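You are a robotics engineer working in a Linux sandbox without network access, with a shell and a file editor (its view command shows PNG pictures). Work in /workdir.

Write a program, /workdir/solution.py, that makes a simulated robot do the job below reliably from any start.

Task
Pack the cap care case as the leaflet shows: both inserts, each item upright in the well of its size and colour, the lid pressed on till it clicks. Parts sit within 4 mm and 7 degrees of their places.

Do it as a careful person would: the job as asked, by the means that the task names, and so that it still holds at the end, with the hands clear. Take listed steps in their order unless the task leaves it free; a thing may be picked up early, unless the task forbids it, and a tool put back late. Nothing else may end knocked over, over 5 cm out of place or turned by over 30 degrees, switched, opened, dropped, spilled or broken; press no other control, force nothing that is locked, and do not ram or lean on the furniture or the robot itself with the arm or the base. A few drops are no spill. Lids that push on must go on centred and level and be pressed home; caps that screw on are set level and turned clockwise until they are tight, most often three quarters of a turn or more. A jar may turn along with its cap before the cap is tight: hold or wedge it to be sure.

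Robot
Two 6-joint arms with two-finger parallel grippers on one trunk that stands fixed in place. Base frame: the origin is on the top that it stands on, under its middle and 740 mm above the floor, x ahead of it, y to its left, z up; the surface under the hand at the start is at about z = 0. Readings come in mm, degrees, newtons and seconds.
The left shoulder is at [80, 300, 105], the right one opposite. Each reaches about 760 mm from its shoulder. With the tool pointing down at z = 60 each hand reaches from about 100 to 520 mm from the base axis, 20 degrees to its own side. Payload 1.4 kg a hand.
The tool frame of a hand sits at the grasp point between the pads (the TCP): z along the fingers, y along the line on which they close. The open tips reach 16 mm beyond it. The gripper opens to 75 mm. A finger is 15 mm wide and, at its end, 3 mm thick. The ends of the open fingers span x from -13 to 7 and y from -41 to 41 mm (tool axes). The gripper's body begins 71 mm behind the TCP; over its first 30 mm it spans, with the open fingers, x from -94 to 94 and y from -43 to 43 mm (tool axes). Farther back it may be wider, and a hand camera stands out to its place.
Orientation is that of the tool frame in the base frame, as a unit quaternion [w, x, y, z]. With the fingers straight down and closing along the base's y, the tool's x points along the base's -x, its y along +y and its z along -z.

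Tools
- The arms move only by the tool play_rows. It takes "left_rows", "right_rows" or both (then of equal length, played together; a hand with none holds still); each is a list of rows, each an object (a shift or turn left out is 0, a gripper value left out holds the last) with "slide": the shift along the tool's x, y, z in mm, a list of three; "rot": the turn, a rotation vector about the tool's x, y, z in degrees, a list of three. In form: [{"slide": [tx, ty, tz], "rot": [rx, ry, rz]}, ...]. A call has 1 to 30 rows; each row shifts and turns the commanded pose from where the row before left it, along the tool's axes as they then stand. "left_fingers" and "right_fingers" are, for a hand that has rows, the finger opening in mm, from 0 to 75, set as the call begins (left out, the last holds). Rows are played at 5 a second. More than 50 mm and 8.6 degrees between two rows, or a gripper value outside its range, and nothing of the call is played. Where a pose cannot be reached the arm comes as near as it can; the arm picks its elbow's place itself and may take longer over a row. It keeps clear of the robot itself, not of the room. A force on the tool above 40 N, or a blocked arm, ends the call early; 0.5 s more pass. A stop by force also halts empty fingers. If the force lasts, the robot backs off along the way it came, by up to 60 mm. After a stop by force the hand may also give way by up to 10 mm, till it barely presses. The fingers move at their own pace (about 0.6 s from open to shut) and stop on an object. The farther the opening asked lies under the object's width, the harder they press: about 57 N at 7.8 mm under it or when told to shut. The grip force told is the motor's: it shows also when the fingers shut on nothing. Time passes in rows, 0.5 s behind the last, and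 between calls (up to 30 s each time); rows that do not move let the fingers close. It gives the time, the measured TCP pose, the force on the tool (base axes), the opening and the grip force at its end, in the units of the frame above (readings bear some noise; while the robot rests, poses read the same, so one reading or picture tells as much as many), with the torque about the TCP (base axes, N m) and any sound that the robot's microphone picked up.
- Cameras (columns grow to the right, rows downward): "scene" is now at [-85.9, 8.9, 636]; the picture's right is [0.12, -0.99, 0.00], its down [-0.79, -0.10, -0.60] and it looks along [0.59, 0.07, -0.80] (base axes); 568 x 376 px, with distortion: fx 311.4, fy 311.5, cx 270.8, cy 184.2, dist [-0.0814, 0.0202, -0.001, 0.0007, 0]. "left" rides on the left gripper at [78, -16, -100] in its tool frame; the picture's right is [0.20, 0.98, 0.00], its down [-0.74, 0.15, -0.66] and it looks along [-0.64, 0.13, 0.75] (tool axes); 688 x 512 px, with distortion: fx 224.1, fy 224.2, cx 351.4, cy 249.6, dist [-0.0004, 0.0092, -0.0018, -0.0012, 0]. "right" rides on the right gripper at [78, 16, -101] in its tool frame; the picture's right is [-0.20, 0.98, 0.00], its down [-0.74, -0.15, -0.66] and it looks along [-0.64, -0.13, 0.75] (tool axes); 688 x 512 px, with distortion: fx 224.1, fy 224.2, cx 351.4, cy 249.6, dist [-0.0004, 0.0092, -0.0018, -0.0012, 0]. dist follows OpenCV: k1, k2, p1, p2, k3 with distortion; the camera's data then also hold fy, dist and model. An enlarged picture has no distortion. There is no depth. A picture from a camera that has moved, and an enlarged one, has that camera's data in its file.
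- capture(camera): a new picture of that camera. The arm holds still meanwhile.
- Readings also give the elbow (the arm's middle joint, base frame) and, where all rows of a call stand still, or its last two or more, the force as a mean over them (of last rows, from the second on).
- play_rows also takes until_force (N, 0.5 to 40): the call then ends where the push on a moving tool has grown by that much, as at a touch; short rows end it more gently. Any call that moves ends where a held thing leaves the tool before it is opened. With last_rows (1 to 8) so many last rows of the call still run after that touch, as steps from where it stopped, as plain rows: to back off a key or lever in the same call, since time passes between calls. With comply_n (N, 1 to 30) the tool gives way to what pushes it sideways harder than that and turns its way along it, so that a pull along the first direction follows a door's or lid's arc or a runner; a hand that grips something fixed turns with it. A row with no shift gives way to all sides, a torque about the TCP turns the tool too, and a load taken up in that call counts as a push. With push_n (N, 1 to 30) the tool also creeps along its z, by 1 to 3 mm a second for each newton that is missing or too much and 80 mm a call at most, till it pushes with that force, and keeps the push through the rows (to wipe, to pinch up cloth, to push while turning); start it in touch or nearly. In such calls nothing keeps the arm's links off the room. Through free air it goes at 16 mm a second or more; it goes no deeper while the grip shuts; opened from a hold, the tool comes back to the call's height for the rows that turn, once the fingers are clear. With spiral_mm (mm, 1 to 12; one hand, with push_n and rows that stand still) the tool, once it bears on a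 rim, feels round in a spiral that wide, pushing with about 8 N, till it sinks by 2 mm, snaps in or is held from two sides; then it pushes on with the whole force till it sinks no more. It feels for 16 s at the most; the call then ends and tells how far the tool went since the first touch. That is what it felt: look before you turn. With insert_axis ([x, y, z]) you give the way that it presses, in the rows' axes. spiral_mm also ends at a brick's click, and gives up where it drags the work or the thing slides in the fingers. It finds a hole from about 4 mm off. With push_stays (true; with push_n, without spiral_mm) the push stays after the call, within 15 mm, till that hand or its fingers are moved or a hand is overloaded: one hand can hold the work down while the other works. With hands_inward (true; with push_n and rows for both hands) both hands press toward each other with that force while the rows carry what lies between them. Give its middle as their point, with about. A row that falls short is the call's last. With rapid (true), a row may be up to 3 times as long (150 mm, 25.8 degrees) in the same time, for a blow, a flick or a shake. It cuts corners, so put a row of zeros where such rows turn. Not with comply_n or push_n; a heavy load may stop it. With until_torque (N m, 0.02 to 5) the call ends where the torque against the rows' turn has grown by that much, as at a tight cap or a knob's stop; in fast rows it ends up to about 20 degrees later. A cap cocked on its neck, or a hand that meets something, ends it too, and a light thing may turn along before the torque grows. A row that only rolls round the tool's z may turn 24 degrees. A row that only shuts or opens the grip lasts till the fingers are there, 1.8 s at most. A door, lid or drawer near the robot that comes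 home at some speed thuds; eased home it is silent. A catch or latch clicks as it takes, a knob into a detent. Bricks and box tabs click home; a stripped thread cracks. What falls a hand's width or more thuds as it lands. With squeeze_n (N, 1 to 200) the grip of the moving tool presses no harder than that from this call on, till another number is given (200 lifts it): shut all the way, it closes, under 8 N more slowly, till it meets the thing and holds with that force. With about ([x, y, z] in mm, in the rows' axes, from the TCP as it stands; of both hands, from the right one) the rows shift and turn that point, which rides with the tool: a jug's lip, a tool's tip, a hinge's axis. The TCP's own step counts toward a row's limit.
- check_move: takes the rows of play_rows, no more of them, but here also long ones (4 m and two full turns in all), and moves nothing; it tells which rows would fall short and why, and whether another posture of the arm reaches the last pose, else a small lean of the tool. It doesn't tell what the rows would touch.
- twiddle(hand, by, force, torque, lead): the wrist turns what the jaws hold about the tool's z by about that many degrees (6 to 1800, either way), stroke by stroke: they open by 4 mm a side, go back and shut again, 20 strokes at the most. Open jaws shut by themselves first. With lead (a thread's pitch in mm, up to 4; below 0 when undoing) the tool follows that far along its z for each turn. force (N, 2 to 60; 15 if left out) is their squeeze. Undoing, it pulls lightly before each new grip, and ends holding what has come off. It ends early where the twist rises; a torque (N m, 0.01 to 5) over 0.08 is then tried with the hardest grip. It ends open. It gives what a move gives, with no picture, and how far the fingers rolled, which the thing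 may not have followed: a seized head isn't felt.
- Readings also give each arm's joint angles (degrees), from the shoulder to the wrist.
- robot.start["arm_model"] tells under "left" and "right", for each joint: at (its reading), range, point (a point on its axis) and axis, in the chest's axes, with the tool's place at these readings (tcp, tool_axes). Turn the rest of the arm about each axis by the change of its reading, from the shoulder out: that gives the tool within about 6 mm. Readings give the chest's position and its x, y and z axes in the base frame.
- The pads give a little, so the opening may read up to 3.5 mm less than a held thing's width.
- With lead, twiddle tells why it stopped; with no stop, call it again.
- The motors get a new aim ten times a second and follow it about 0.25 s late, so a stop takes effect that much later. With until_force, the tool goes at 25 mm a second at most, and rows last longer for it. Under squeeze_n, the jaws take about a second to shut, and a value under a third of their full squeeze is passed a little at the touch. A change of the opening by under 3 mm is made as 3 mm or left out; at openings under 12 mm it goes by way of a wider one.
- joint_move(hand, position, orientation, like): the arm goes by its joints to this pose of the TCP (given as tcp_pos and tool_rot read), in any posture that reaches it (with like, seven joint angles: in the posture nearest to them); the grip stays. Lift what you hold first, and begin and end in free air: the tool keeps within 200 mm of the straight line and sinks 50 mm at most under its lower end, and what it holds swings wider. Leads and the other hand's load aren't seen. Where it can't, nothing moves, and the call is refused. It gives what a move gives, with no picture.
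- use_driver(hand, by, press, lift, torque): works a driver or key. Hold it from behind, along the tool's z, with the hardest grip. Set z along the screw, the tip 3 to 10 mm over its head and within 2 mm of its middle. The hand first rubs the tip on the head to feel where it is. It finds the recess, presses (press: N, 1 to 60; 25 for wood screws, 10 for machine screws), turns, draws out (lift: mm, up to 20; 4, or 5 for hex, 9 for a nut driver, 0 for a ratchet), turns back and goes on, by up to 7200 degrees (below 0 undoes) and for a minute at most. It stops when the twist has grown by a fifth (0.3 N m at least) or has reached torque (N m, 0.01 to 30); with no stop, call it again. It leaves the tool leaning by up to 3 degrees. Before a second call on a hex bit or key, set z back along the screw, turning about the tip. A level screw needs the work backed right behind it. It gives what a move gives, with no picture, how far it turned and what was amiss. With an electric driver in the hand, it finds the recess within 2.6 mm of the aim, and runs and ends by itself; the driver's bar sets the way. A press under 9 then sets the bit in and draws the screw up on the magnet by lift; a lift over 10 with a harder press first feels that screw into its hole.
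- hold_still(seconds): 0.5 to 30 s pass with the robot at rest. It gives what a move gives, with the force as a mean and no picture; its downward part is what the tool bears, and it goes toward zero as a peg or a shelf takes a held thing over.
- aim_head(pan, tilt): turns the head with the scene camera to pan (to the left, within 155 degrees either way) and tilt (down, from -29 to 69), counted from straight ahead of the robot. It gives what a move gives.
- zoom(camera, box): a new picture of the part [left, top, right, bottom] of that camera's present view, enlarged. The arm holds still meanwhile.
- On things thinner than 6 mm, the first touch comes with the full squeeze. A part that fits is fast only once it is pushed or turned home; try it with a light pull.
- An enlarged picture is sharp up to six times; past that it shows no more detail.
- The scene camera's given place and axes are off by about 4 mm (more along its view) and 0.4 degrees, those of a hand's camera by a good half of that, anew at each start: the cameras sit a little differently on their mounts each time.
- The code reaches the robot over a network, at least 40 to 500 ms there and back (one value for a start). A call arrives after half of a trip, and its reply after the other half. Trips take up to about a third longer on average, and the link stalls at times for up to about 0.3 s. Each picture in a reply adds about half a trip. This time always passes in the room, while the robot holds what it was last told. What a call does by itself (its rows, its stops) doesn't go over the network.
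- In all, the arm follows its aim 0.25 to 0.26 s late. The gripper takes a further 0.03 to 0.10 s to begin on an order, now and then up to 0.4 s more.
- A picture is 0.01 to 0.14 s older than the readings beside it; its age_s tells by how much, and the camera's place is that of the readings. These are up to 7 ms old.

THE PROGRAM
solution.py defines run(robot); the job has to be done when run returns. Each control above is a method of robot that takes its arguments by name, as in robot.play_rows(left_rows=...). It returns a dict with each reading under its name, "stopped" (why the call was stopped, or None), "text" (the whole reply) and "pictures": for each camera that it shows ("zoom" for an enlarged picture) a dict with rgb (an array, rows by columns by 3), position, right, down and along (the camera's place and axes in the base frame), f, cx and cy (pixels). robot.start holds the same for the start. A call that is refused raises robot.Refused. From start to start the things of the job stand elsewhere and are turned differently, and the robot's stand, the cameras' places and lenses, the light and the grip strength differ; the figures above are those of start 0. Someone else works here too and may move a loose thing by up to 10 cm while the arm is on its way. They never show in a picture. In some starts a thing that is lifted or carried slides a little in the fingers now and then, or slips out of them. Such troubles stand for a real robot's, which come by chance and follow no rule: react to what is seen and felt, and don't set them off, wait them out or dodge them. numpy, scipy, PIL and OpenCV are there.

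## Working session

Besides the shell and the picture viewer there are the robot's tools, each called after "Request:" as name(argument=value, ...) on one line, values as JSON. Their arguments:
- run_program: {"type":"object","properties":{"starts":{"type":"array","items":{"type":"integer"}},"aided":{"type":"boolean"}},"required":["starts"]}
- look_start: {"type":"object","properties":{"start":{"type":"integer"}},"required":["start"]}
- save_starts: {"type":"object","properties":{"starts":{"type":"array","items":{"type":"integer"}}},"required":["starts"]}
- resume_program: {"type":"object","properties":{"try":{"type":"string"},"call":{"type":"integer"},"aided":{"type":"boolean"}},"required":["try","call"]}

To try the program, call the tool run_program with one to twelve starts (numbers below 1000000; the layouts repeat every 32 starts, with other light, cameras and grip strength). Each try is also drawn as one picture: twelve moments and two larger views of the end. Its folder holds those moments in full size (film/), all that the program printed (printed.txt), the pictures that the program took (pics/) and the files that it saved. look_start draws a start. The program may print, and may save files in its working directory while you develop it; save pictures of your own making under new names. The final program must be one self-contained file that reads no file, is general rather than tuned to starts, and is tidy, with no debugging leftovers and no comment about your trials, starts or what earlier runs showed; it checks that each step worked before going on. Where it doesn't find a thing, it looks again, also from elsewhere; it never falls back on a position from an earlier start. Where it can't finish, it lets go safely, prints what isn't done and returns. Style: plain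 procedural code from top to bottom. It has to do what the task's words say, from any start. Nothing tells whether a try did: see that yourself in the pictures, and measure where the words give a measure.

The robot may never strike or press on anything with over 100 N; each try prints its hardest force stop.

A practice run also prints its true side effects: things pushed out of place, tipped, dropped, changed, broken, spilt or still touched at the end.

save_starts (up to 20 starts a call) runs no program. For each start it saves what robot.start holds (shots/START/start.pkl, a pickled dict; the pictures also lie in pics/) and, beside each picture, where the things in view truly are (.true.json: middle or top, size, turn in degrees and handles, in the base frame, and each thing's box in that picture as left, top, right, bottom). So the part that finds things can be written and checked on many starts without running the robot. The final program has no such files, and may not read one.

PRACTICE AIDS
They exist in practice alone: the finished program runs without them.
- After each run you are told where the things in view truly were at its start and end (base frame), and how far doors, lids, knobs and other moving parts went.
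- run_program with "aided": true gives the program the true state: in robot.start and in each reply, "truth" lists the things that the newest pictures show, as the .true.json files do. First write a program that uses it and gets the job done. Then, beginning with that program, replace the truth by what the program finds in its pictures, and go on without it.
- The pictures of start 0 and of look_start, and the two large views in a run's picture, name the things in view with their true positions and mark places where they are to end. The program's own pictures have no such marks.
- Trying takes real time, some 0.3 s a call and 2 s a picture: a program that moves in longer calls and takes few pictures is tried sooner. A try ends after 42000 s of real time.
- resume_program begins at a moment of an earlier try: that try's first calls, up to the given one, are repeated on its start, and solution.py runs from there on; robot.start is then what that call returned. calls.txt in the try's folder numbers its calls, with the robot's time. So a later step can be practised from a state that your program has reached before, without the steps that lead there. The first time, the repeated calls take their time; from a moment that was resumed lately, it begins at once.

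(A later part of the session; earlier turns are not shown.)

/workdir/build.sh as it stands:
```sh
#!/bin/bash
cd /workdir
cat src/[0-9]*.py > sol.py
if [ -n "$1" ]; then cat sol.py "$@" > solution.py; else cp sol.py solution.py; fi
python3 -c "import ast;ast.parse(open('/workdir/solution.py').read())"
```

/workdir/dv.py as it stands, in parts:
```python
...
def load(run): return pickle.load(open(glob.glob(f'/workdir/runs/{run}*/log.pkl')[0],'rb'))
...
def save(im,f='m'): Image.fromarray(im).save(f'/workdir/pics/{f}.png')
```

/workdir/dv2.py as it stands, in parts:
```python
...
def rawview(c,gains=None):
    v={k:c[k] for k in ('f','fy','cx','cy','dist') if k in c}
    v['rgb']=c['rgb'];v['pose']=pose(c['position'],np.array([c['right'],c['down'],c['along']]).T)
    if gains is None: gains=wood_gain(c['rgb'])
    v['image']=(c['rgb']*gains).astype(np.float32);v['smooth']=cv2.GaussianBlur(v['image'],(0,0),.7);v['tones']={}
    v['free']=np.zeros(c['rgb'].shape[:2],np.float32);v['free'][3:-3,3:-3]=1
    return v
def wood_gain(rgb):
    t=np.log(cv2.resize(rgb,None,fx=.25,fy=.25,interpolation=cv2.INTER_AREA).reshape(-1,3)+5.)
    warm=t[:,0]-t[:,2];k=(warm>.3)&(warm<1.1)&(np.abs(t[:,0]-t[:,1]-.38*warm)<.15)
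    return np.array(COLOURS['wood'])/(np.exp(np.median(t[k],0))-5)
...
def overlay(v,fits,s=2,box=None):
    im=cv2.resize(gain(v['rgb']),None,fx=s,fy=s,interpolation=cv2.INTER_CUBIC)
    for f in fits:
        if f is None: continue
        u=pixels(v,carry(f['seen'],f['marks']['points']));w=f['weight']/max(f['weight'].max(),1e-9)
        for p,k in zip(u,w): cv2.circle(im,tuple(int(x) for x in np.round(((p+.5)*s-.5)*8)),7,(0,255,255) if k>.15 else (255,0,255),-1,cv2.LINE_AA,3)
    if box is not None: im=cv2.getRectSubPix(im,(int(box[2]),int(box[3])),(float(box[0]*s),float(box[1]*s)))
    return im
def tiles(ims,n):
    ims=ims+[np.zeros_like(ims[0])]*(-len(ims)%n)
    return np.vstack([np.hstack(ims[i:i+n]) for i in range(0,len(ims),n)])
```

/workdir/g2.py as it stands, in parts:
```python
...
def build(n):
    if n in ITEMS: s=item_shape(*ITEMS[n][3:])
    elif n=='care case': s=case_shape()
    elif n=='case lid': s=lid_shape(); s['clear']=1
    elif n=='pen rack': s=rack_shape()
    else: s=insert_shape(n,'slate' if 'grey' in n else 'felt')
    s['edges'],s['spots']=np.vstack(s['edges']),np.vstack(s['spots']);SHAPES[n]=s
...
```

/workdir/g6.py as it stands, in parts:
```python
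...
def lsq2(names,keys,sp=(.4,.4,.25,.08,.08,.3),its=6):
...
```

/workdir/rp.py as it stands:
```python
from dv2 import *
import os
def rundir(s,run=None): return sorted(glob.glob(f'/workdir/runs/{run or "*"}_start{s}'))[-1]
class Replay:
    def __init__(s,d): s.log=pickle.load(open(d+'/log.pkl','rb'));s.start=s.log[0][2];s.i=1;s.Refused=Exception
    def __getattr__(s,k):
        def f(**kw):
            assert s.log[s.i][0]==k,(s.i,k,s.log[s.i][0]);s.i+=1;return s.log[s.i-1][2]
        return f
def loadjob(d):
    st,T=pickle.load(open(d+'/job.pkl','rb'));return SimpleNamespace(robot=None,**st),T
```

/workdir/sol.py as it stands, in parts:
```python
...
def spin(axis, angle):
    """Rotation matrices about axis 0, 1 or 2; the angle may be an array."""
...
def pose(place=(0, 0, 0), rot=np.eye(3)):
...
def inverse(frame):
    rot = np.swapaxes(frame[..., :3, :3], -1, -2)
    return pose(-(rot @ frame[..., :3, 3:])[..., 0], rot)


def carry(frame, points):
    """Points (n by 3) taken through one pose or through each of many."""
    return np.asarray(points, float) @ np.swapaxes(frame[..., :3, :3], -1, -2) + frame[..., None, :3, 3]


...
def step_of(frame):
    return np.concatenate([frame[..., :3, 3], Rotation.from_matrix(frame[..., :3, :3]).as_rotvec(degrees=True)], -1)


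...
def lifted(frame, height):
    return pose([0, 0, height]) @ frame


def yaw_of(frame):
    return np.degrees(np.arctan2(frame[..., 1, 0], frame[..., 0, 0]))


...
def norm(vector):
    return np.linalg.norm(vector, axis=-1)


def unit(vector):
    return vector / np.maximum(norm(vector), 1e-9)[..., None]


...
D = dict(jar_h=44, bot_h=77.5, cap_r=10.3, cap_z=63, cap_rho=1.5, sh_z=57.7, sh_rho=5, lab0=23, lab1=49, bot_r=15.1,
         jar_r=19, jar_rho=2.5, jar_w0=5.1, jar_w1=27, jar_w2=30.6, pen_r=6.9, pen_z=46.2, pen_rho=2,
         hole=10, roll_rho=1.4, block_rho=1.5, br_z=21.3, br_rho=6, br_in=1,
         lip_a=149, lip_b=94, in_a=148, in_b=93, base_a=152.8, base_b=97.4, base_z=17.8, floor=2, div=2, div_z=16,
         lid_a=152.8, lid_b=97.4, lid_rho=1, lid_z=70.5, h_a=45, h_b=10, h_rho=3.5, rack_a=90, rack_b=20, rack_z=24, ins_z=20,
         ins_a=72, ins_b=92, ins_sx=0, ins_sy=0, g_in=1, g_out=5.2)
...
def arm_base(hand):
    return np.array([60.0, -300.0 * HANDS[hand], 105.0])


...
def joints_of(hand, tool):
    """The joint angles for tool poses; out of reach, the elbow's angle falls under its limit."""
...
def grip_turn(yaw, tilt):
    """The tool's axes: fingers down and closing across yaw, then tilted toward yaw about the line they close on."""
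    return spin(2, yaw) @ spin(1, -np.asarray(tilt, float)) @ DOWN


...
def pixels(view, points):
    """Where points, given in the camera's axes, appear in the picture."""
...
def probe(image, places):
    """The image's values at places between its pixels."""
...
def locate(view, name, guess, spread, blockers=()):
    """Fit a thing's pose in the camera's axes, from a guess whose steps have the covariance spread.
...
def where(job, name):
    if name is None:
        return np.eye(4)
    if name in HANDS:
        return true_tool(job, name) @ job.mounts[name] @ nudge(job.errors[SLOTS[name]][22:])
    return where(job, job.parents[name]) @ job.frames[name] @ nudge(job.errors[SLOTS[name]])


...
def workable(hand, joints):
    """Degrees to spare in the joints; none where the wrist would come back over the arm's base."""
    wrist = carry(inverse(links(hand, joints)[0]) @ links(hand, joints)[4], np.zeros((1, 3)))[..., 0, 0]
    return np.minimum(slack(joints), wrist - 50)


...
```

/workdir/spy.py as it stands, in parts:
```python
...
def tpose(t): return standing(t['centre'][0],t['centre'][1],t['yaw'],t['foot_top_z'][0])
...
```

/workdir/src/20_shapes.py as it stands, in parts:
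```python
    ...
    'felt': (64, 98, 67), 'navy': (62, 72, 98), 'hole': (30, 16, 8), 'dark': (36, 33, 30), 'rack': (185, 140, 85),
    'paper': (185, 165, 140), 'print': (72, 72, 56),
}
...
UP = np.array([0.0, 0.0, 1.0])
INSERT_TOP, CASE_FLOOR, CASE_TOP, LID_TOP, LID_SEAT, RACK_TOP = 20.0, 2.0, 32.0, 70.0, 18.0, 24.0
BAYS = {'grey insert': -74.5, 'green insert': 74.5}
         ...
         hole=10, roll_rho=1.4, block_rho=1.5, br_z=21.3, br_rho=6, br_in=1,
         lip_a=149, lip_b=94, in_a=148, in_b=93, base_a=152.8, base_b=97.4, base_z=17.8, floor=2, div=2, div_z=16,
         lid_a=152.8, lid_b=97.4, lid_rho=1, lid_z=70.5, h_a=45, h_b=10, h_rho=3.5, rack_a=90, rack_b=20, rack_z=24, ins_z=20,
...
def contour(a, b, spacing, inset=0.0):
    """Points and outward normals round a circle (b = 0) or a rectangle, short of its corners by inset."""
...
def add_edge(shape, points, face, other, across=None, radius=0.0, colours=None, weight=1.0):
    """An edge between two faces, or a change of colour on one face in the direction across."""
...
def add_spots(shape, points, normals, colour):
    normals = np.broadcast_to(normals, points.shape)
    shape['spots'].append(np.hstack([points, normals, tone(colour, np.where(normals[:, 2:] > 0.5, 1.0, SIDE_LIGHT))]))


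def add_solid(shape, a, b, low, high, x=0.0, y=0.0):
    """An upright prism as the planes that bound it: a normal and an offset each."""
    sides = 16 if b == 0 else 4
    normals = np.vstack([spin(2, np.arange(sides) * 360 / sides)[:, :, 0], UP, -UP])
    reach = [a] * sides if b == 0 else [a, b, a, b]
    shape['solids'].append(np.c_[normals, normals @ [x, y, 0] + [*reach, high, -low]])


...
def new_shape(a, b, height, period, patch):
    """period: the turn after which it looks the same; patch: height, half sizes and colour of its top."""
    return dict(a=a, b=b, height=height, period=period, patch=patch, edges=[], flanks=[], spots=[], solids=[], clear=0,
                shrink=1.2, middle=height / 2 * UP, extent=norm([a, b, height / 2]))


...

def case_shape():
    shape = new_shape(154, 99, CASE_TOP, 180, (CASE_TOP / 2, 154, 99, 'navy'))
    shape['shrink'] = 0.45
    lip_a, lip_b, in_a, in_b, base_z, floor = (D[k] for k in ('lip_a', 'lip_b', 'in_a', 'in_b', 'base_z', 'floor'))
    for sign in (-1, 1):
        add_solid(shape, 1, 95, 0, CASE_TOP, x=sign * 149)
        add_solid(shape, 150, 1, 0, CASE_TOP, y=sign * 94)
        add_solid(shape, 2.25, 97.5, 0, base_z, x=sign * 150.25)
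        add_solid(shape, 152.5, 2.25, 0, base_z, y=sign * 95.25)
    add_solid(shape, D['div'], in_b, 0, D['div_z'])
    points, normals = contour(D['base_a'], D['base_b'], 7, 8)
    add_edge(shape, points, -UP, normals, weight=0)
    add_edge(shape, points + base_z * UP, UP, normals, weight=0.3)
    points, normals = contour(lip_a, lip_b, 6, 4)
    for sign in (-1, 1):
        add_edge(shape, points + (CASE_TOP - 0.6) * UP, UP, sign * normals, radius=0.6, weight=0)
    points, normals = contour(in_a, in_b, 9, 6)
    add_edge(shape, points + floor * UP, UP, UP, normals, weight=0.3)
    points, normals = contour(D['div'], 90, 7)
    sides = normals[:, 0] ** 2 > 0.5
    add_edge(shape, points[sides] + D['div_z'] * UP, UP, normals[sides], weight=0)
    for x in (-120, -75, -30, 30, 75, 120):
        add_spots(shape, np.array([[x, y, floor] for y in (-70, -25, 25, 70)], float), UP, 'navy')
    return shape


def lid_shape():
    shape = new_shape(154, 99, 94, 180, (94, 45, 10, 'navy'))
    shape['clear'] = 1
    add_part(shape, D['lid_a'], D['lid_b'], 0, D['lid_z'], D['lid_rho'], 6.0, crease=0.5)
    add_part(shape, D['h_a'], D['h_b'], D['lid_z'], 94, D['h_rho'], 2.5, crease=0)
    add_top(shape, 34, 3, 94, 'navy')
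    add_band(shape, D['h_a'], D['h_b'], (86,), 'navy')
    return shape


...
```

View /workdir/pics/m.png

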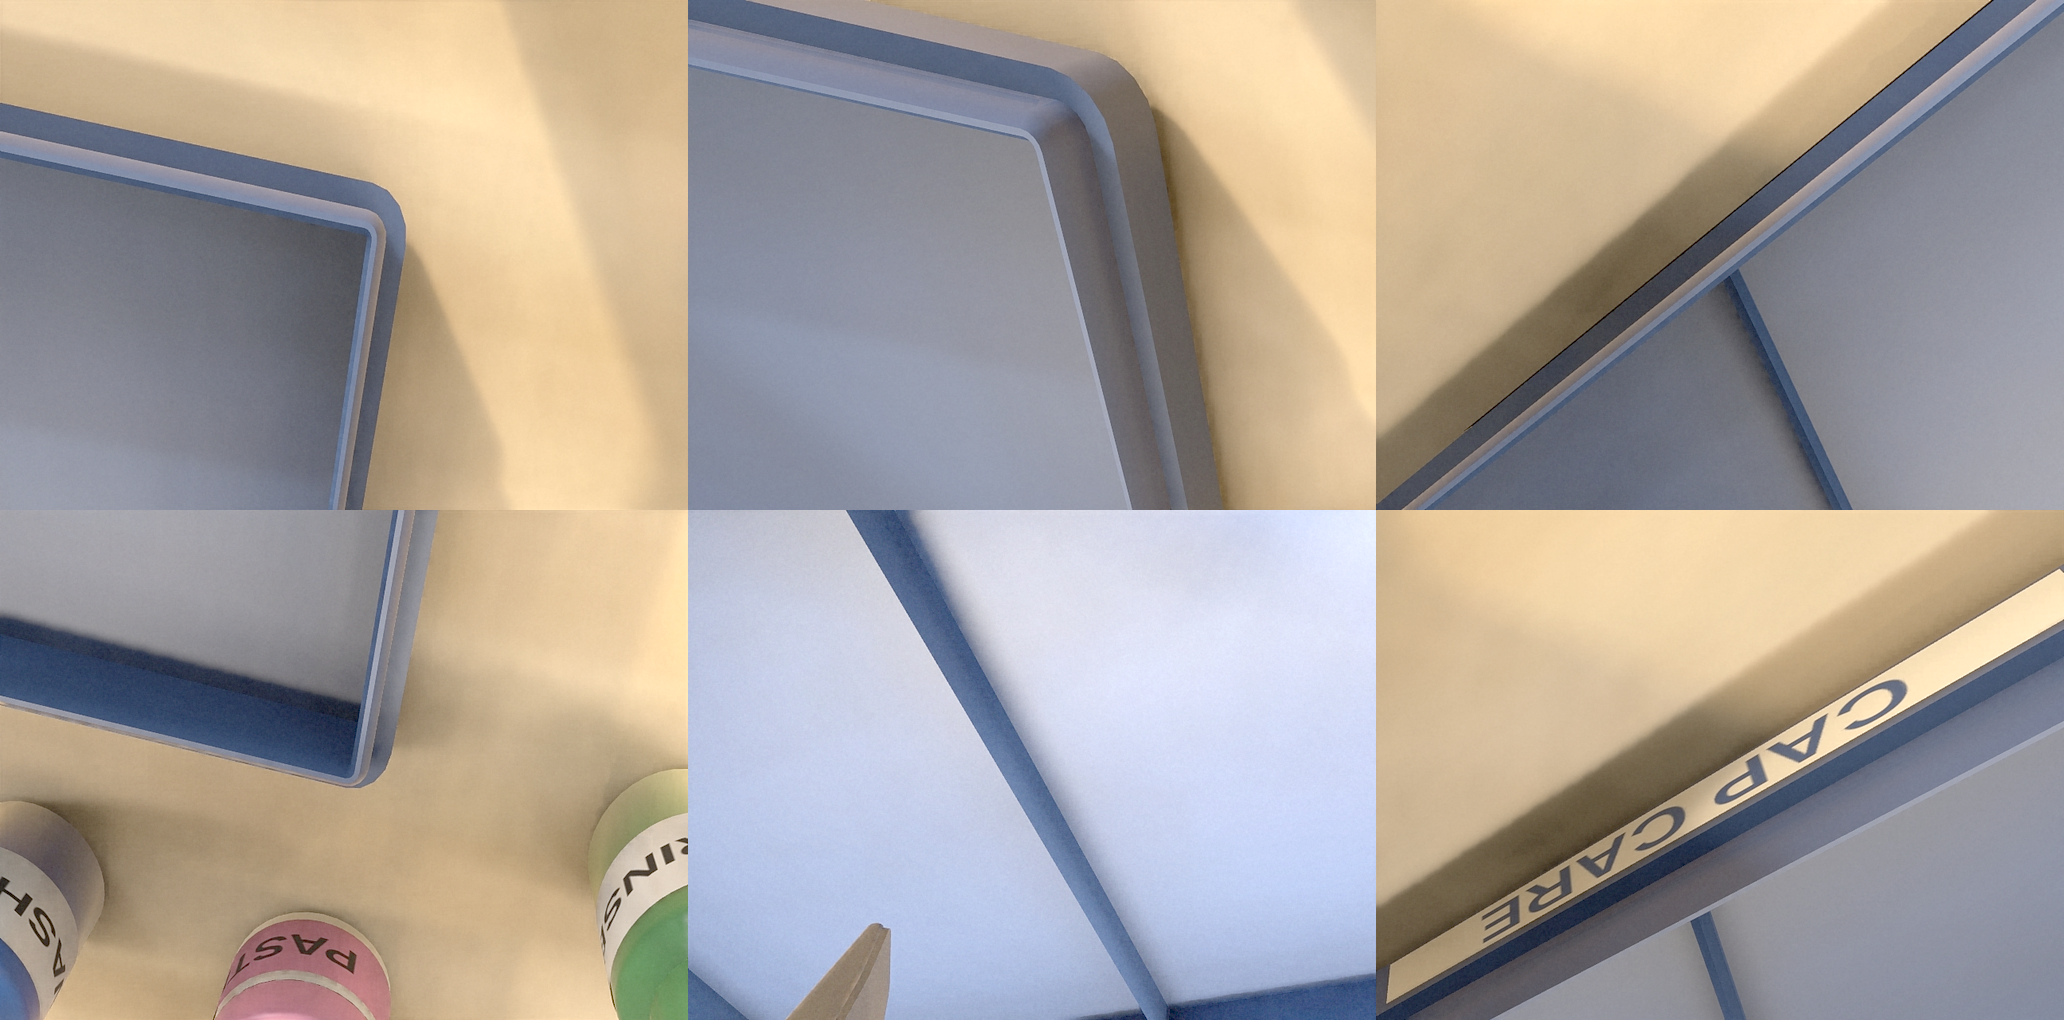

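```bash
cd /workdir; ./build.sh; cat > g9.py <<'E'
from g4 import *
import g6
D.update(floor=6,in_a=147.5,in_b=93);build('care case')
L=dict(load('013'));T=tpose(L['truth']['care case']);O=[]
g=wood_gain(L['start']['pictures']['left']['rgb'])
for k in ['c0','c1','c2','c3','c4','c5','cw3','cw4']:
    c=list(L[k]['pictures'].values())[0];v=rawview(c,g)
    O.append([k,'care case',v,None,[],[1,1,2,.3,.3,.3]])
# the wide views give the camera's error
for o in O[6:]:
    o[3]=locate(o[2],'care case',inverse(o[2]['pose'])@T,np.diag([8,8,5,3,3,3.])**2)
    print(o[0],o[3]['support'],step_of(inverse(T)@o[2]['pose']@o[3]['seen']))
O[3][3]=locate(O[3][2],'care case',inverse(O[3][2]['pose'])@O[6][2]['pose']@O[6][3]['seen'],np.diag([1,1,1,.2,.2,.2])**2)
O[4][3]=locate(O[4][2],'care case',inverse(O[4][2]['pose'])@O[7][2]['pose']@O[7][3]['seen'],np.diag([1,1,1,.2,.2,.2])**2)
save(tiles([overlay(o[2],[o[3]],1.4) for o in (O[3],O[4],O[6],O[7])],2),'m')
g6.lsq2(['care case'],['lip_a','lip_b','base_a','base_b','base_z','in_a','in_b','div','div_z'])
E
python3 g9.py
```

```text
cw3 0.7173589473112321 [-10.36  -1.77  -9.31  -1.85  -3.98  -2.97]
cw4 0.7856152060454077 [ 1.19  4.03  3.3   1.84  1.17 -0.54]
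{'lip_a': '148.79+-0.09', 'lip_b': '93.85+-0.05', 'base_a': '152.71+-0.12', 'base_b': '97.17+-0.08', 'base_z': '17.95+-0.34', 'in_a': '148.00+-0.15', 'in_b': '92.98+-0.16', 'div': '2.29+-0.21', 'div_z': '15.80+-0.47'} 0.89
```

View /workdir/pics/m.png

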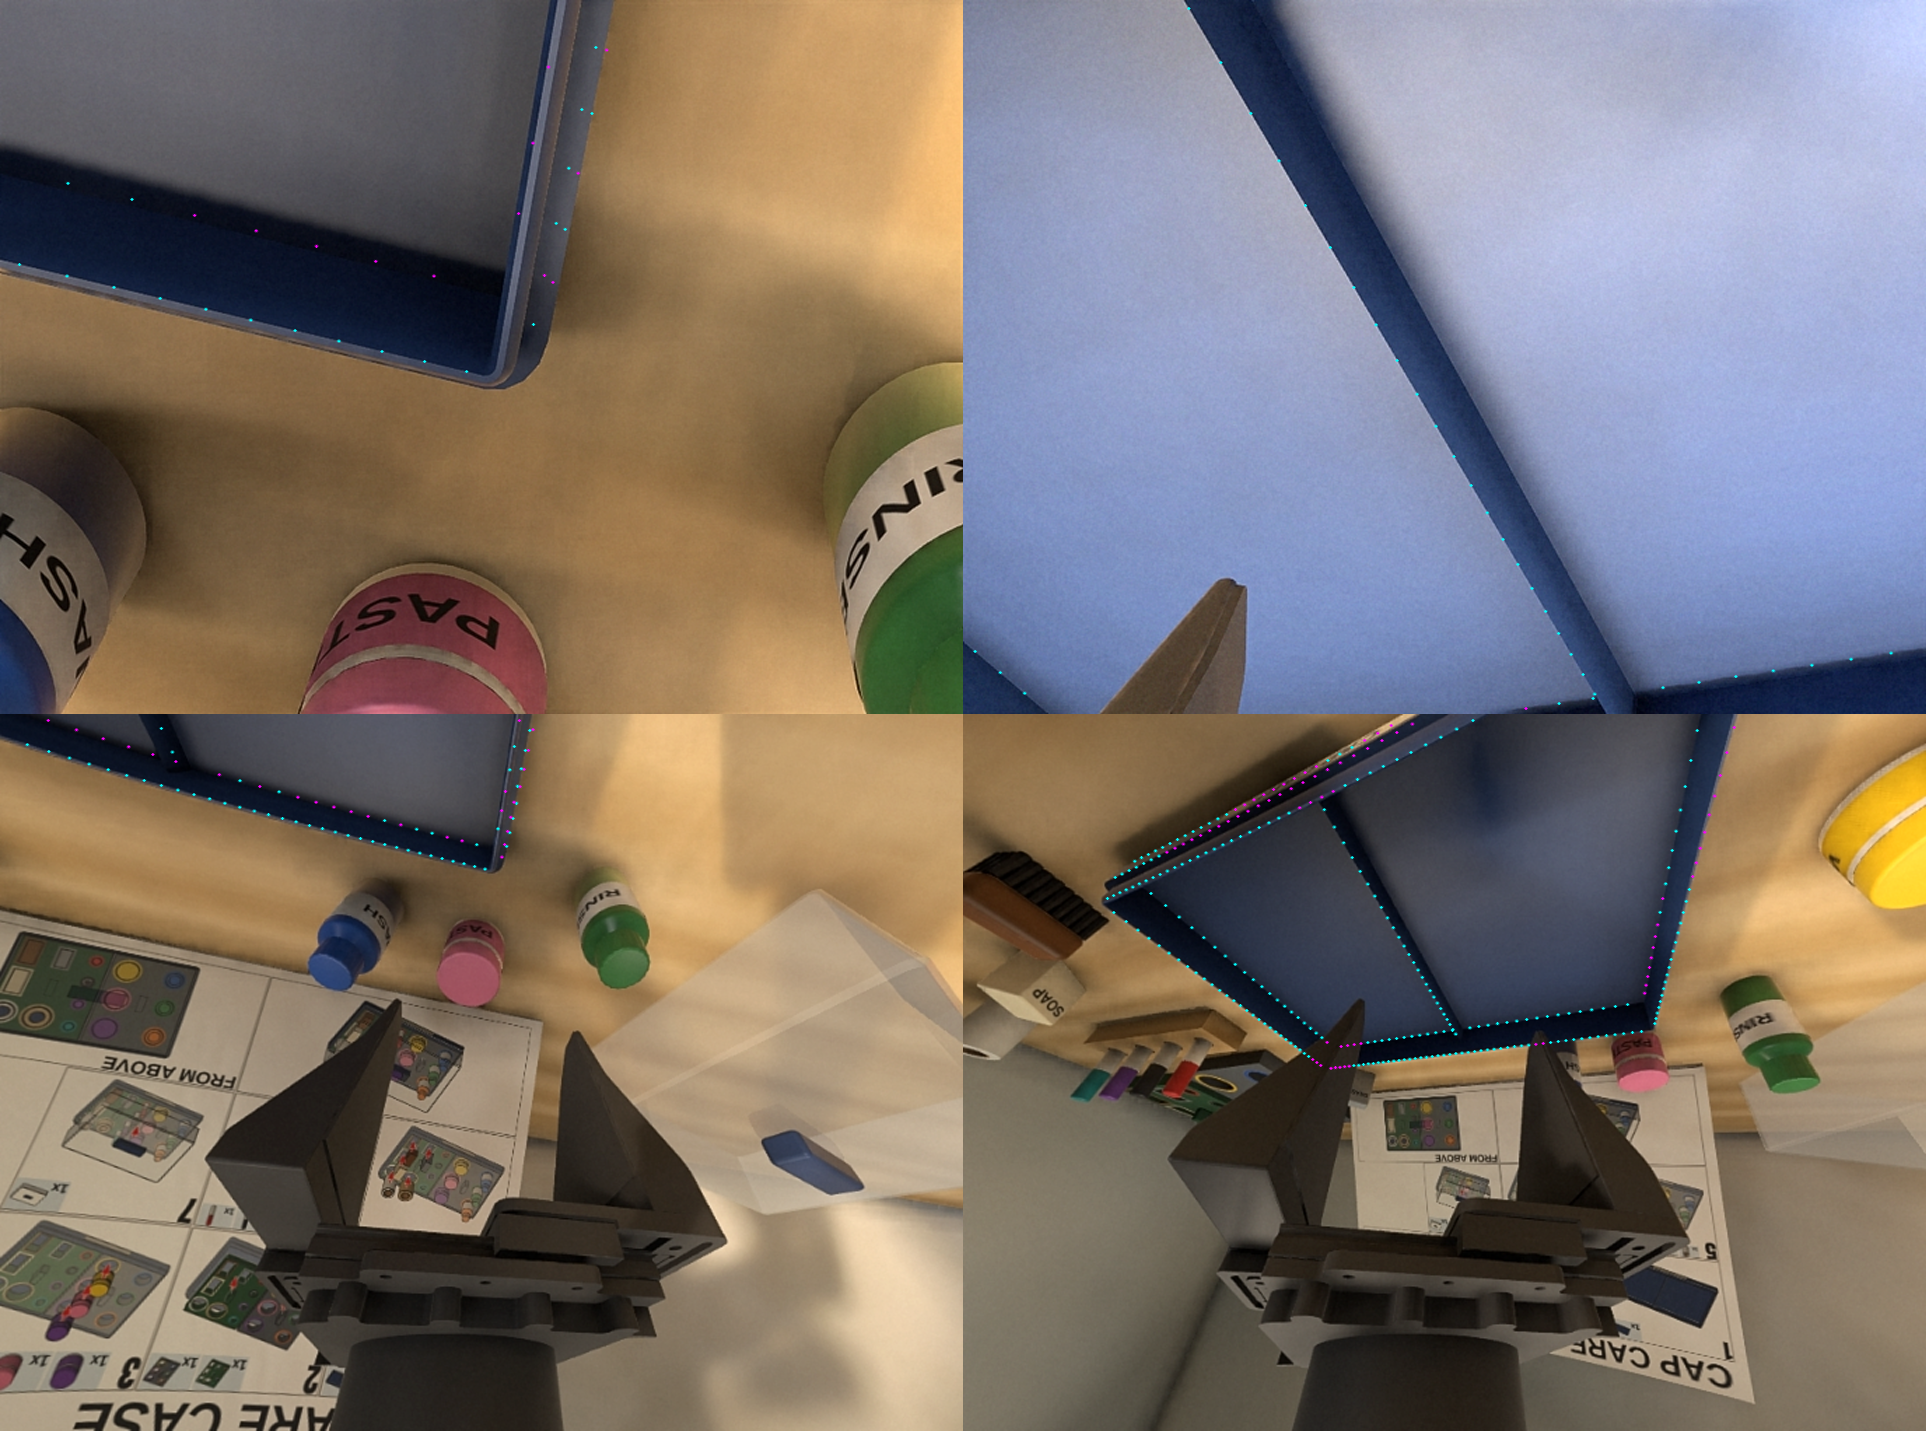

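```bash
cd /workdir; cat > g10.py <<'E'
from g4 import *
D.update(floor=6,in_a=147.5,in_b=93);build('care case')
L=dict(load('013'));T=tpose(L['truth']['care case'])
g=wood_gain(L['start']['pictures']['left']['rgb'])
ims=[]
for k in ['c0','c1','c2','c3','c5']:
    c=list(L[k]['pictures'].values())[0];v=rawview(c,g)
    f=locate(v,'care case',inverse(v['pose'])@T,np.diag([8,8,3,1,1,2.])**2)
    seen=f['seen'];eye=inverse(seen)[:3,3]
    for ax,sg in ((0,1),(0,-1),(1,1),(1,-1)):
        ref=(149,94)[ax];o=np.arange(-25,20,.05);t=np.linspace(-1,1,200)*(80,135)[ax]
        P=np.zeros((len(t),len(o),3));P[...,ax]=sg*(ref+o);P[...,1-ax]=t[:,None];P[...,2]=32
        px=pixels(v,carry(seen,P.reshape(-1,3))).reshape(len(t),len(o),2)
        ok=(probe(v['free'],px[:,300:700])>.99).all(1)
        if ok.sum()<20: continue
        idx=np.flatnonzero(ok);idx=idx[len(idx)//2-8:len(idx)//2+8]
        im=probe(v['image'],px[idx]);prof=np.log(im.mean(0)+10)
        d=norm(np.gradient(cv2.GaussianBlur(prof,(1,0),0,sigmaY=2),axis=0))
        pk=[i for i in range(5,len(o)-5) if d[i]==d[i-5:i+6].max() and d[i]>.004]
        print(k,'xy'[ax],sg,'eye off %.0f h %.0f'%(sg*eye[ax]-ref,eye[2]-32),'slope %.2f'%((sg*eye[ax]-ref)/(eye[2]-32)),' '.join(f'{o[i]:.2f}({d[i]*1000:.0f})' for i in pk))
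        s=cv2.resize(np.clip(255*(im/230)**.6,0,255).astype(np.uint8),(len(o)*2,90));cv2.putText(s,f'{k} {"xy"[ax]}{sg} slope {(sg*eye[ax]-ref)/(eye[2]-32):.2f}',(5,20),0,.6,(255,0,0),2)
        s[-8:,::40]=255;s[-20:,1000]=255
        ims.append(s)
save(np.vstack(ims))
E
python3 g10.py
```

```text
c0 x -1 eye off -9 h 189 slope -0.05 -11.60(4) -10.35(4) -8.65(4) -6.60(4) -5.70(5) -3.95(6) -1.70(5) -0.25(81) 0.55(67) 1.45(85) 2.90(170) 4.25(11) 5.00(7) 6.15(147) 8.30(6) 9.25(6) 9.75(6)
c0 y -1 eye off -4 h 189 slope -0.02 -21.05(5) -11.30(4) -7.50(4) -6.30(4) -3.35(70) -2.60(206) -1.65(16) -0.30(225) 0.95(5) 2.90(227) 4.10(5) 4.55(5) 5.50(4) 10.55(15) 11.10(15) 18.65(216)
c1 x -1 eye off 83 h 169 slope 0.49 -1.15(34) -0.30(197) 0.40(7) 1.60(5) 3.70(9) 4.15(7) 4.90(8) 5.40(5) 6.85(32) 7.65(16) 8.65(14) 9.90(100) 11.90(6) 16.30(41) 17.60(31) 19.00(11)
c2 y -1 eye off 3 h 185 slope 0.01 -21.95(4) -21.30(5) -18.55(4) -15.70(4) -12.90(4) -11.40(4) -8.55(5) -7.35(5) -6.40(4) -5.25(6) -4.40(6) -3.60(28) -2.80(141) -1.95(74) -1.30(23) -0.55(304) 1.35(5) 1.75(4) 2.80(323) 4.00(5) 6.75(5) 7.60(7) 8.10(10) 8.65(9) 9.80(57) 11.90(4) 12.50(4)
c3 x -1 eye off -5 h 167 slope -0.03 -24.35(10) -4.50(8) -3.80(4) -1.90(6) -0.10(113) 0.60(211) 1.50(111) 2.10(16) 3.00(60) 3.70(10) 4.20(12) 4.80(12) 6.10(42) 6.90(6) 7.35(6) 8.05(5) 9.25(6) 9.90(5)
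c3 y 1 eye off -62 h 167 slope -0.37 -10.35(102) -9.15(5) -8.00(40) -7.00(11) -6.40(7) -5.75(9) -5.05(11) -4.20(8) -2.65(7) -2.25(7) -1.10(13) 0.45(232) 1.25(39) 1.90(99) 10.50(5) 11.30(8) 11.95(13) 12.85(8) 13.60(10) 14.30(5) 15.50(4) 16.80(4) 17.95(5)
c5 y -1 eye off 85 h 156 slope 0.54 -23.05(4) -13.10(45) -12.15(172) -7.70(4) -6.95(9) -6.00(14) -5.10(13) -4.30(15) -3.70(141) -2.85(6) -1.70(5) -1.25(6) -0.30(195) 0.90(337) 1.80(123) 2.50(46) 3.05(20) 3.95(34) 4.60(40) 5.00(34) 5.55(20) 6.15(68) 7.10(329) 8.15(26) 9.40(10) 10.40(8) 11.20(7) 11.65(4) 12.80(7) 13.30(4) 13.75(6) 14.65(7) 15.35(11) 17.00(45)
```

View /workdir/pics/m.png

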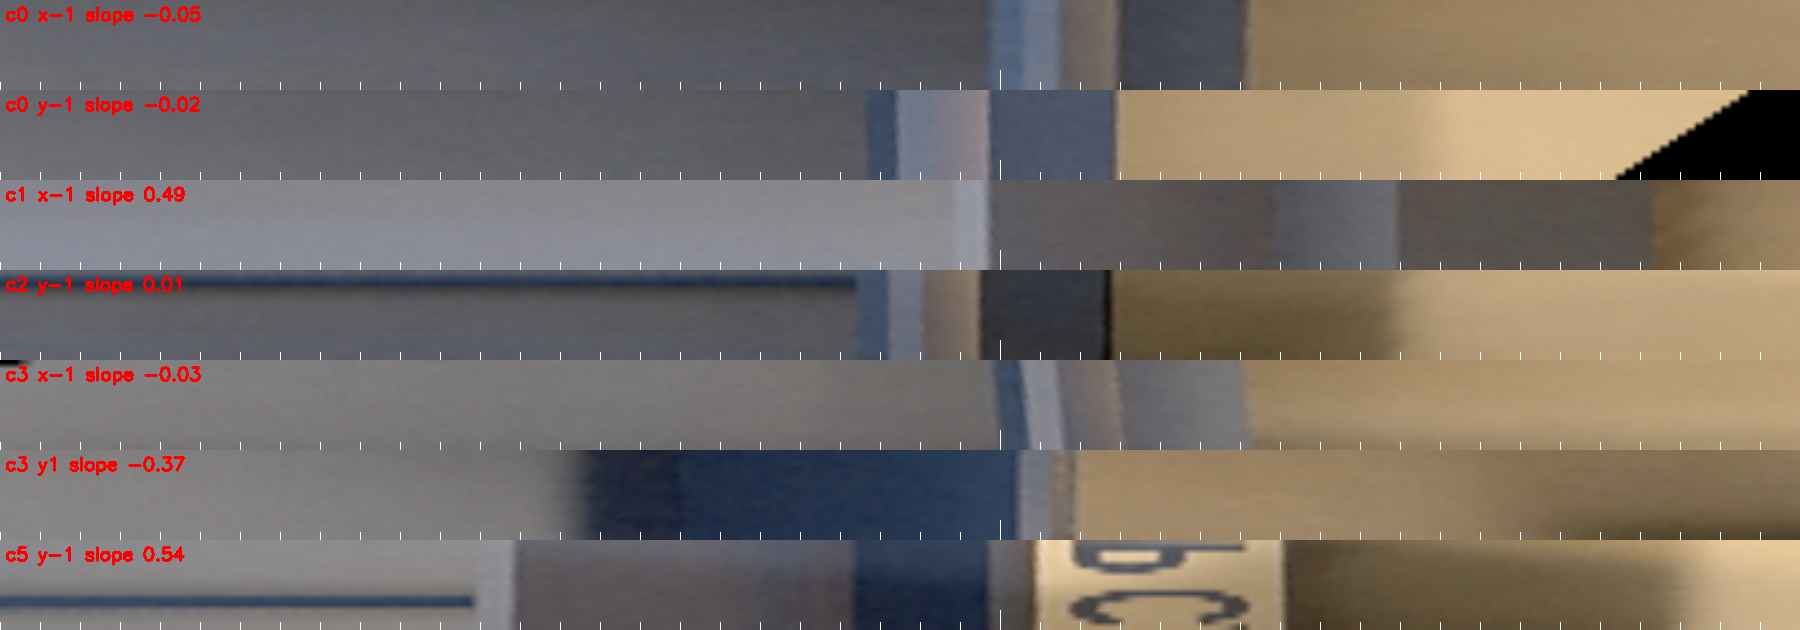

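```bash
cd /workdir; python3 - <<'E'
import re
p='src/20_shapes.py';s=open(p).read()
a=s.index('def case_shape');b=s.index('def lid_shape')
s=s[:a]+'''def case_shape():
    """A base with a ledge for the lid, a tapering lip with a bright top, and a rib between the bays."""
    shape = new_shape(154, 99, CASE_TOP, 180, (CASE_TOP / 2, 154, 99, 'navy'))
    shape['shrink'] = 0.9
    lip_a, lip_b, in_a, in_b, base_z = (D[k] for k in ('lip_a', 'lip_b', 'in_a', 'in_b', 'base_z'))
    for sign in (-1, 1):
        add_solid(shape, 1.5, 95.7, 0, CASE_TOP, x=sign * 149)
        add_solid(shape, 150.5, 1.5, 0, CASE_TOP, y=sign * 94.2)
        add_solid(shape, 3.25, 99, 0, base_z, x=sign * 150.75)
        add_solid(shape, 154, 3.15, 0, base_z, y=sign * 95.85)
    add_solid(shape, D['div'], in_b, 0, D['div_z'])
    points, normals = contour(D['base_a'], D['base_b'], 7, 8)
    add_edge(shape, points, -UP, normals, weight=0)
    add_edge(shape, points + base_z * UP, UP, normals, weight=0.3)
    points, normals = contour(lip_a, lip_b, 6, 5)
    taper = unit(normals + 0.65 * UP)
    add_edge(shape, points - 0.45 * normals + CASE_TOP * UP, UP, UP, normals, colours=('navy', 'steel'), weight=0.7)
    add_edge(shape, points + 0.45 * normals + CASE_TOP * UP, taper, taper, normals, colours=('steel', 'navy'), weight=0.7)
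    add_edge(shape, points + 0.45 * normals + CASE_TOP * UP, UP, taper, weight=0)
    add_edge(shape, points + 1.9 * normals + (CASE_TOP - 2.3) * UP, taper, normals, weight=0)
    points, normals = contour(in_a, in_b, 9, 6)
    add_edge(shape, points + CASE_FLOOR * UP, UP, UP, normals, weight=0.3)
    points, normals = contour(D['div'], 90, 7)
    sides = normals[:, 0] ** 2 > 0.5
    add_edge(shape, points[sides] + D['div_z'] * UP, UP, normals[sides], weight=0)
    for x in (-120, -75, -30, 30, 75, 120):
        add_spots(shape, np.array([[x, y, CASE_FLOOR] for y in (-70, -25, 25, 70)], float), UP, 'navy')
    return shape


'''+s[b:]
s=s.replace("'paper': (185, 165, 140),","'steel': (125, 130, 150), 'paper': (185, 165, 140),")
s=s.replace("= 20.0, 2.0, 32.0, 70.0, 18.0, 24.0","= 20.0, 6.0, 32.0, 70.0, 18.0, 24.0")
s=s.replace("lip_a=149, lip_b=94, in_a=148, in_b=93, base_a=152.8, base_b=97.4, base_z=17.8, floor=2, div=2, div_z=16,","lip_a=148.7, lip_b=93.8, in_a=147.5, in_b=92.7, base_a=154, base_b=99, base_z=18.3, div=1.5, div_z=16,")
open(p,'w').write(s)
E
./build.sh; cat > g9.py <<'E'
from g4 import *
import g6
g6.lsq2(['care case'],[],its=1) if 0 else None
g6.lsq2(['care case'],['lip_a','lip_b','base_a','base_b','base_z','in_a','in_b','div','div_z'])
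D.update(lid_a=154,lid_b=99)
g6.lsq2(['case lid'],['lid_a','lid_b','lid_z','h_a','h_b','h_rho'])
E
python3 g9.py; python3 mp.py 32 33 34 35 44 47 53 56 57 36
```

```text
{'lip_a': '148.31+-0.07', 'lip_b': '93.57+-0.05', 'base_a': '153.42+-0.11', 'base_b': '98.11+-0.08', 'base_z': '18.53+-0.34', 'in_a': '147.10+-0.15', 'in_b': '92.32+-0.15', 'div': '1.28+-0.20', 'div_z': '16.39+-0.45'} 0.82
{'lid_a': '152.80+-0.08', 'lid_b': '96.83+-0.10', 'lid_z': '71.91+-0.15', 'h_a': '44.50+-0.14', 'h_b': '11.22+-0.40', 'h_rho': '3.52+-0.64'} 0.69
```

View /workdir/pics/m.png

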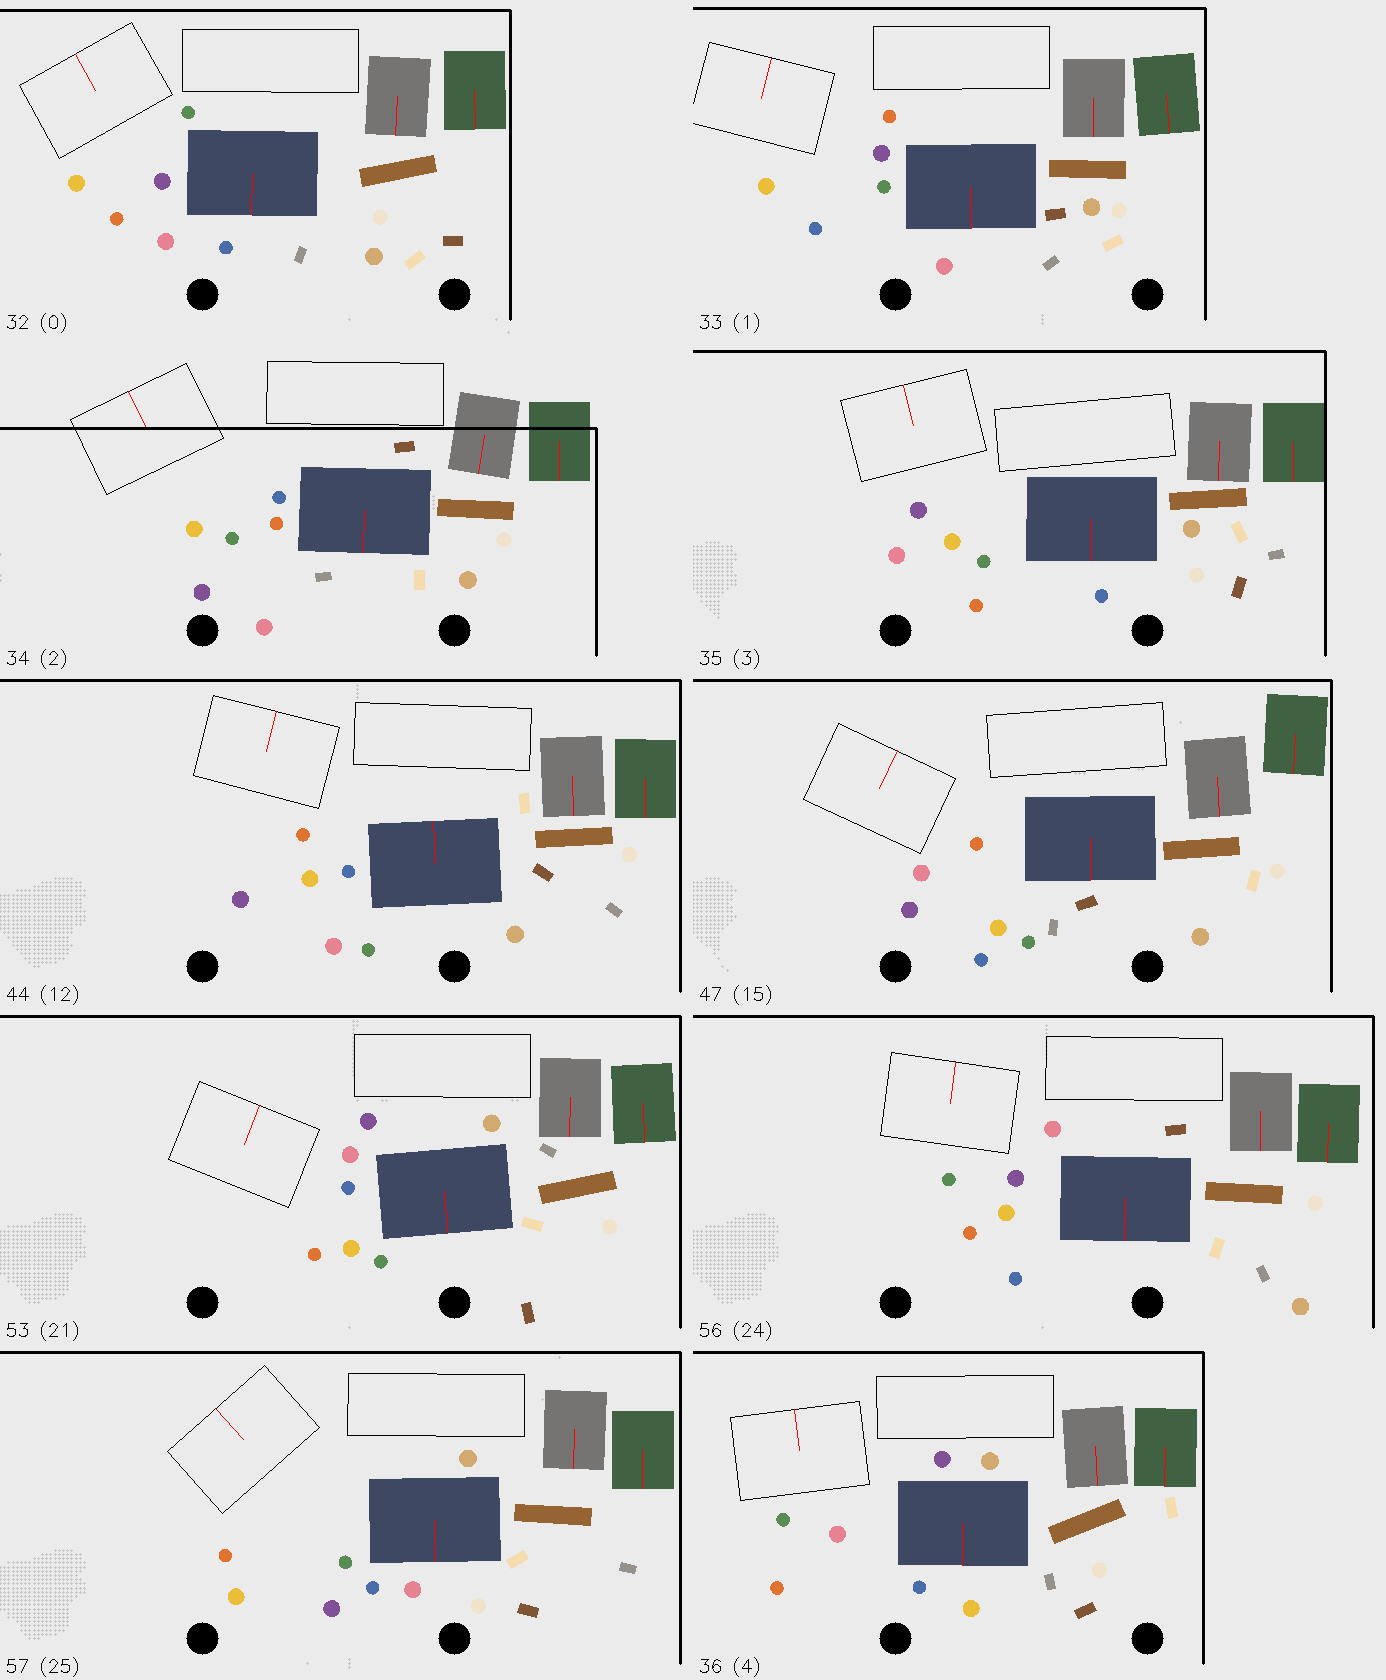

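```bash
cd /workdir; cat > h9.py <<'E'
from rp import *
for s in range(32,64):
    job,T=loadjob(rundir(s,'01[567]'));out=[]
    for n,h,z in (('case lid','left',88),('grey insert','right',38),('green insert','right',38)):
        f=where(job,n);best=None
        for lean in range(0,41,4):
            ok=[]
            for sg in (1,-1):
              for yaw in ((0,180) if n=='case lid' else (90,270)):
                for tilt in range(-20,51,5):
                    for sh in ((-15,0,15) if n=='case lid' else (0,)):
                        ok.append((f@pose([sh,0,z],grip_turn(yaw,tilt)@spin(0,sg*lean)),tilt))
            P=np.array([o[0] for o in ok])
            sp=np.minimum(workable(h,joints_of(h,P)),workable(h,joints_of(h,lifted(P,30))))
            if sp.max()>6: best=(lean,ok[int(np.argmax(sp))][1]);break
        out.append(f'{n[:5]} r{norm(f[:2,3]-arm_base(h)[:2]):.0f} {best}')
    c=where(job,'care case')
    print(s%32,' | '.join(out),'case',c[:2,3].round(),round(float(yaw_of(c))))
E
python3 h9.py
```

```text
0 case  r548 (20, 50) | grey  r490 (0, 40) | green r489 (0, 45) case [348. 180.] -91
1 case  r565 (0, 50) | grey  r485 (0, 40) | green r479 (0, 40) case [317. 119.] -90
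2 case  r498 (8, 50) | grey  r470 (0, 40) | green r515 (0, 40) case [346. -87.] -92
3 case  r490 (0, 50) | grey  r481 (0, 40) | green r567 (0, 50) case [ 325. -169.] -90
4 case  r501 (0, 50) | grey  r473 (0, 40) | green r457 (0, 40) case [334. 139.] -90
5 case  r507 (0, 45) | grey  r536 (0, 50) | green r550 (0, 50) case [327.  34.] -97
6 case  r591 (12, 50) | grey  r517 (0, 45) | green r446 (0, 40) case [340. 120.] -89
7 case  r480 (0, 45) | grey  r370 (0, 30) | green r370 (0, 30) case [234. 138.] -90
8 case  r500 (0, 50) | grey  r499 (0, 40) | green r581 (0, 50) case [ 356. -171.] -89
9 case  r527 (0, 50) | grey  r508 (0, 45) | green r512 (0, 45) case [281. 134.] -84
10 case  r569 (4, 50) | grey  r529 (0, 45) | green r486 (0, 45) case [376. 150.] 103
11 case  r495 (0, 50) | grey  r472 (0, 40) | green r622 (0, 50) case [ 392. -118.] -89
12 case  r534 (16, 50) | grey  r533 (0, 45) | green r639 (8, 50) case [ 306. -255.] 93
13 case  r485 (8, 50) | grey  r482 (0, 40) | green r640 (0, 50) case [ 292. -185.] 1
14 case  r495 (0, 50) | grey  r506 (0, 45) | green r536 (0, 45) case [ 367. -175.] -99
15 case  r425 (0, 45) | grey  r480 (0, 40) | green r655 (8, 50) case [ 365. -165.] -90
16 case  r584 (0, 50) | grey  r537 (0, 45) | green r552 (0, 50) case [335. 140.] -90
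17 case  r465 (0, 45) | grey  r512 (0, 45) | green r582 (0, 50) case [ 333. -159.] -90
18 case  r593 (24, 50) | grey  r556 (0, 50) | green r452 (0, 40) case [319. 134.] -94
19 case  r489 (0, 50) | grey  r464 (0, 40) | green r452 (0, 40) case [241.  53.] 157
20 case  r401 (0, 45) | grey  r470 (0, 40) | green r553 (0, 50) case [ 316. -187.] -92
21 case  r389 (0, -20) | grey  r560 (0, 50) | green r654 (16, 50) case [ 325. -277.] -85
22 case  r483 (8, -20) | grey  r499 (0, 40) | green r569 (0, 50) case [ 305. -141.] -91
23 case  r533 (0, 50) | grey  r450 (0, 40) | green r502 (0, 40) case [267.  24.] -172
24 case  r492 (8, 50) | grey  r529 (0, 45) | green r607 (0, 50) case [ 307. -249.] -91
25 case  r484 (0, 45) | grey  r574 (0, 50) | green r635 (8, 50) case [ 342. -254.] -89
26 case  r412 (0, 45) | grey  r473 (0, 40) | green r569 (0, 50) case [ 334. -161.] -90
27 case  r517 (0, 50) | grey  r487 (0, 45) | green r408 (0, 35) case [308. 101.] -85
28 case  r414 (0, 45) | grey  r468 (0, 40) | green r451 (0, 40) case [334. 141.] -90
29 case  r512 (0, 50) | grey  r552 (0, 50) | green r553 (0, 50) case [ 263. -162.] -77
30 case  r523 (0, 45) | grey  r518 (0, 45) | green r558 (0, 50) case [392. 136.] 81
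31 case  r489 (0, 50) | grey  r533 (0, 50) | green r473 (0, 40) case [291.  40.] 44
```

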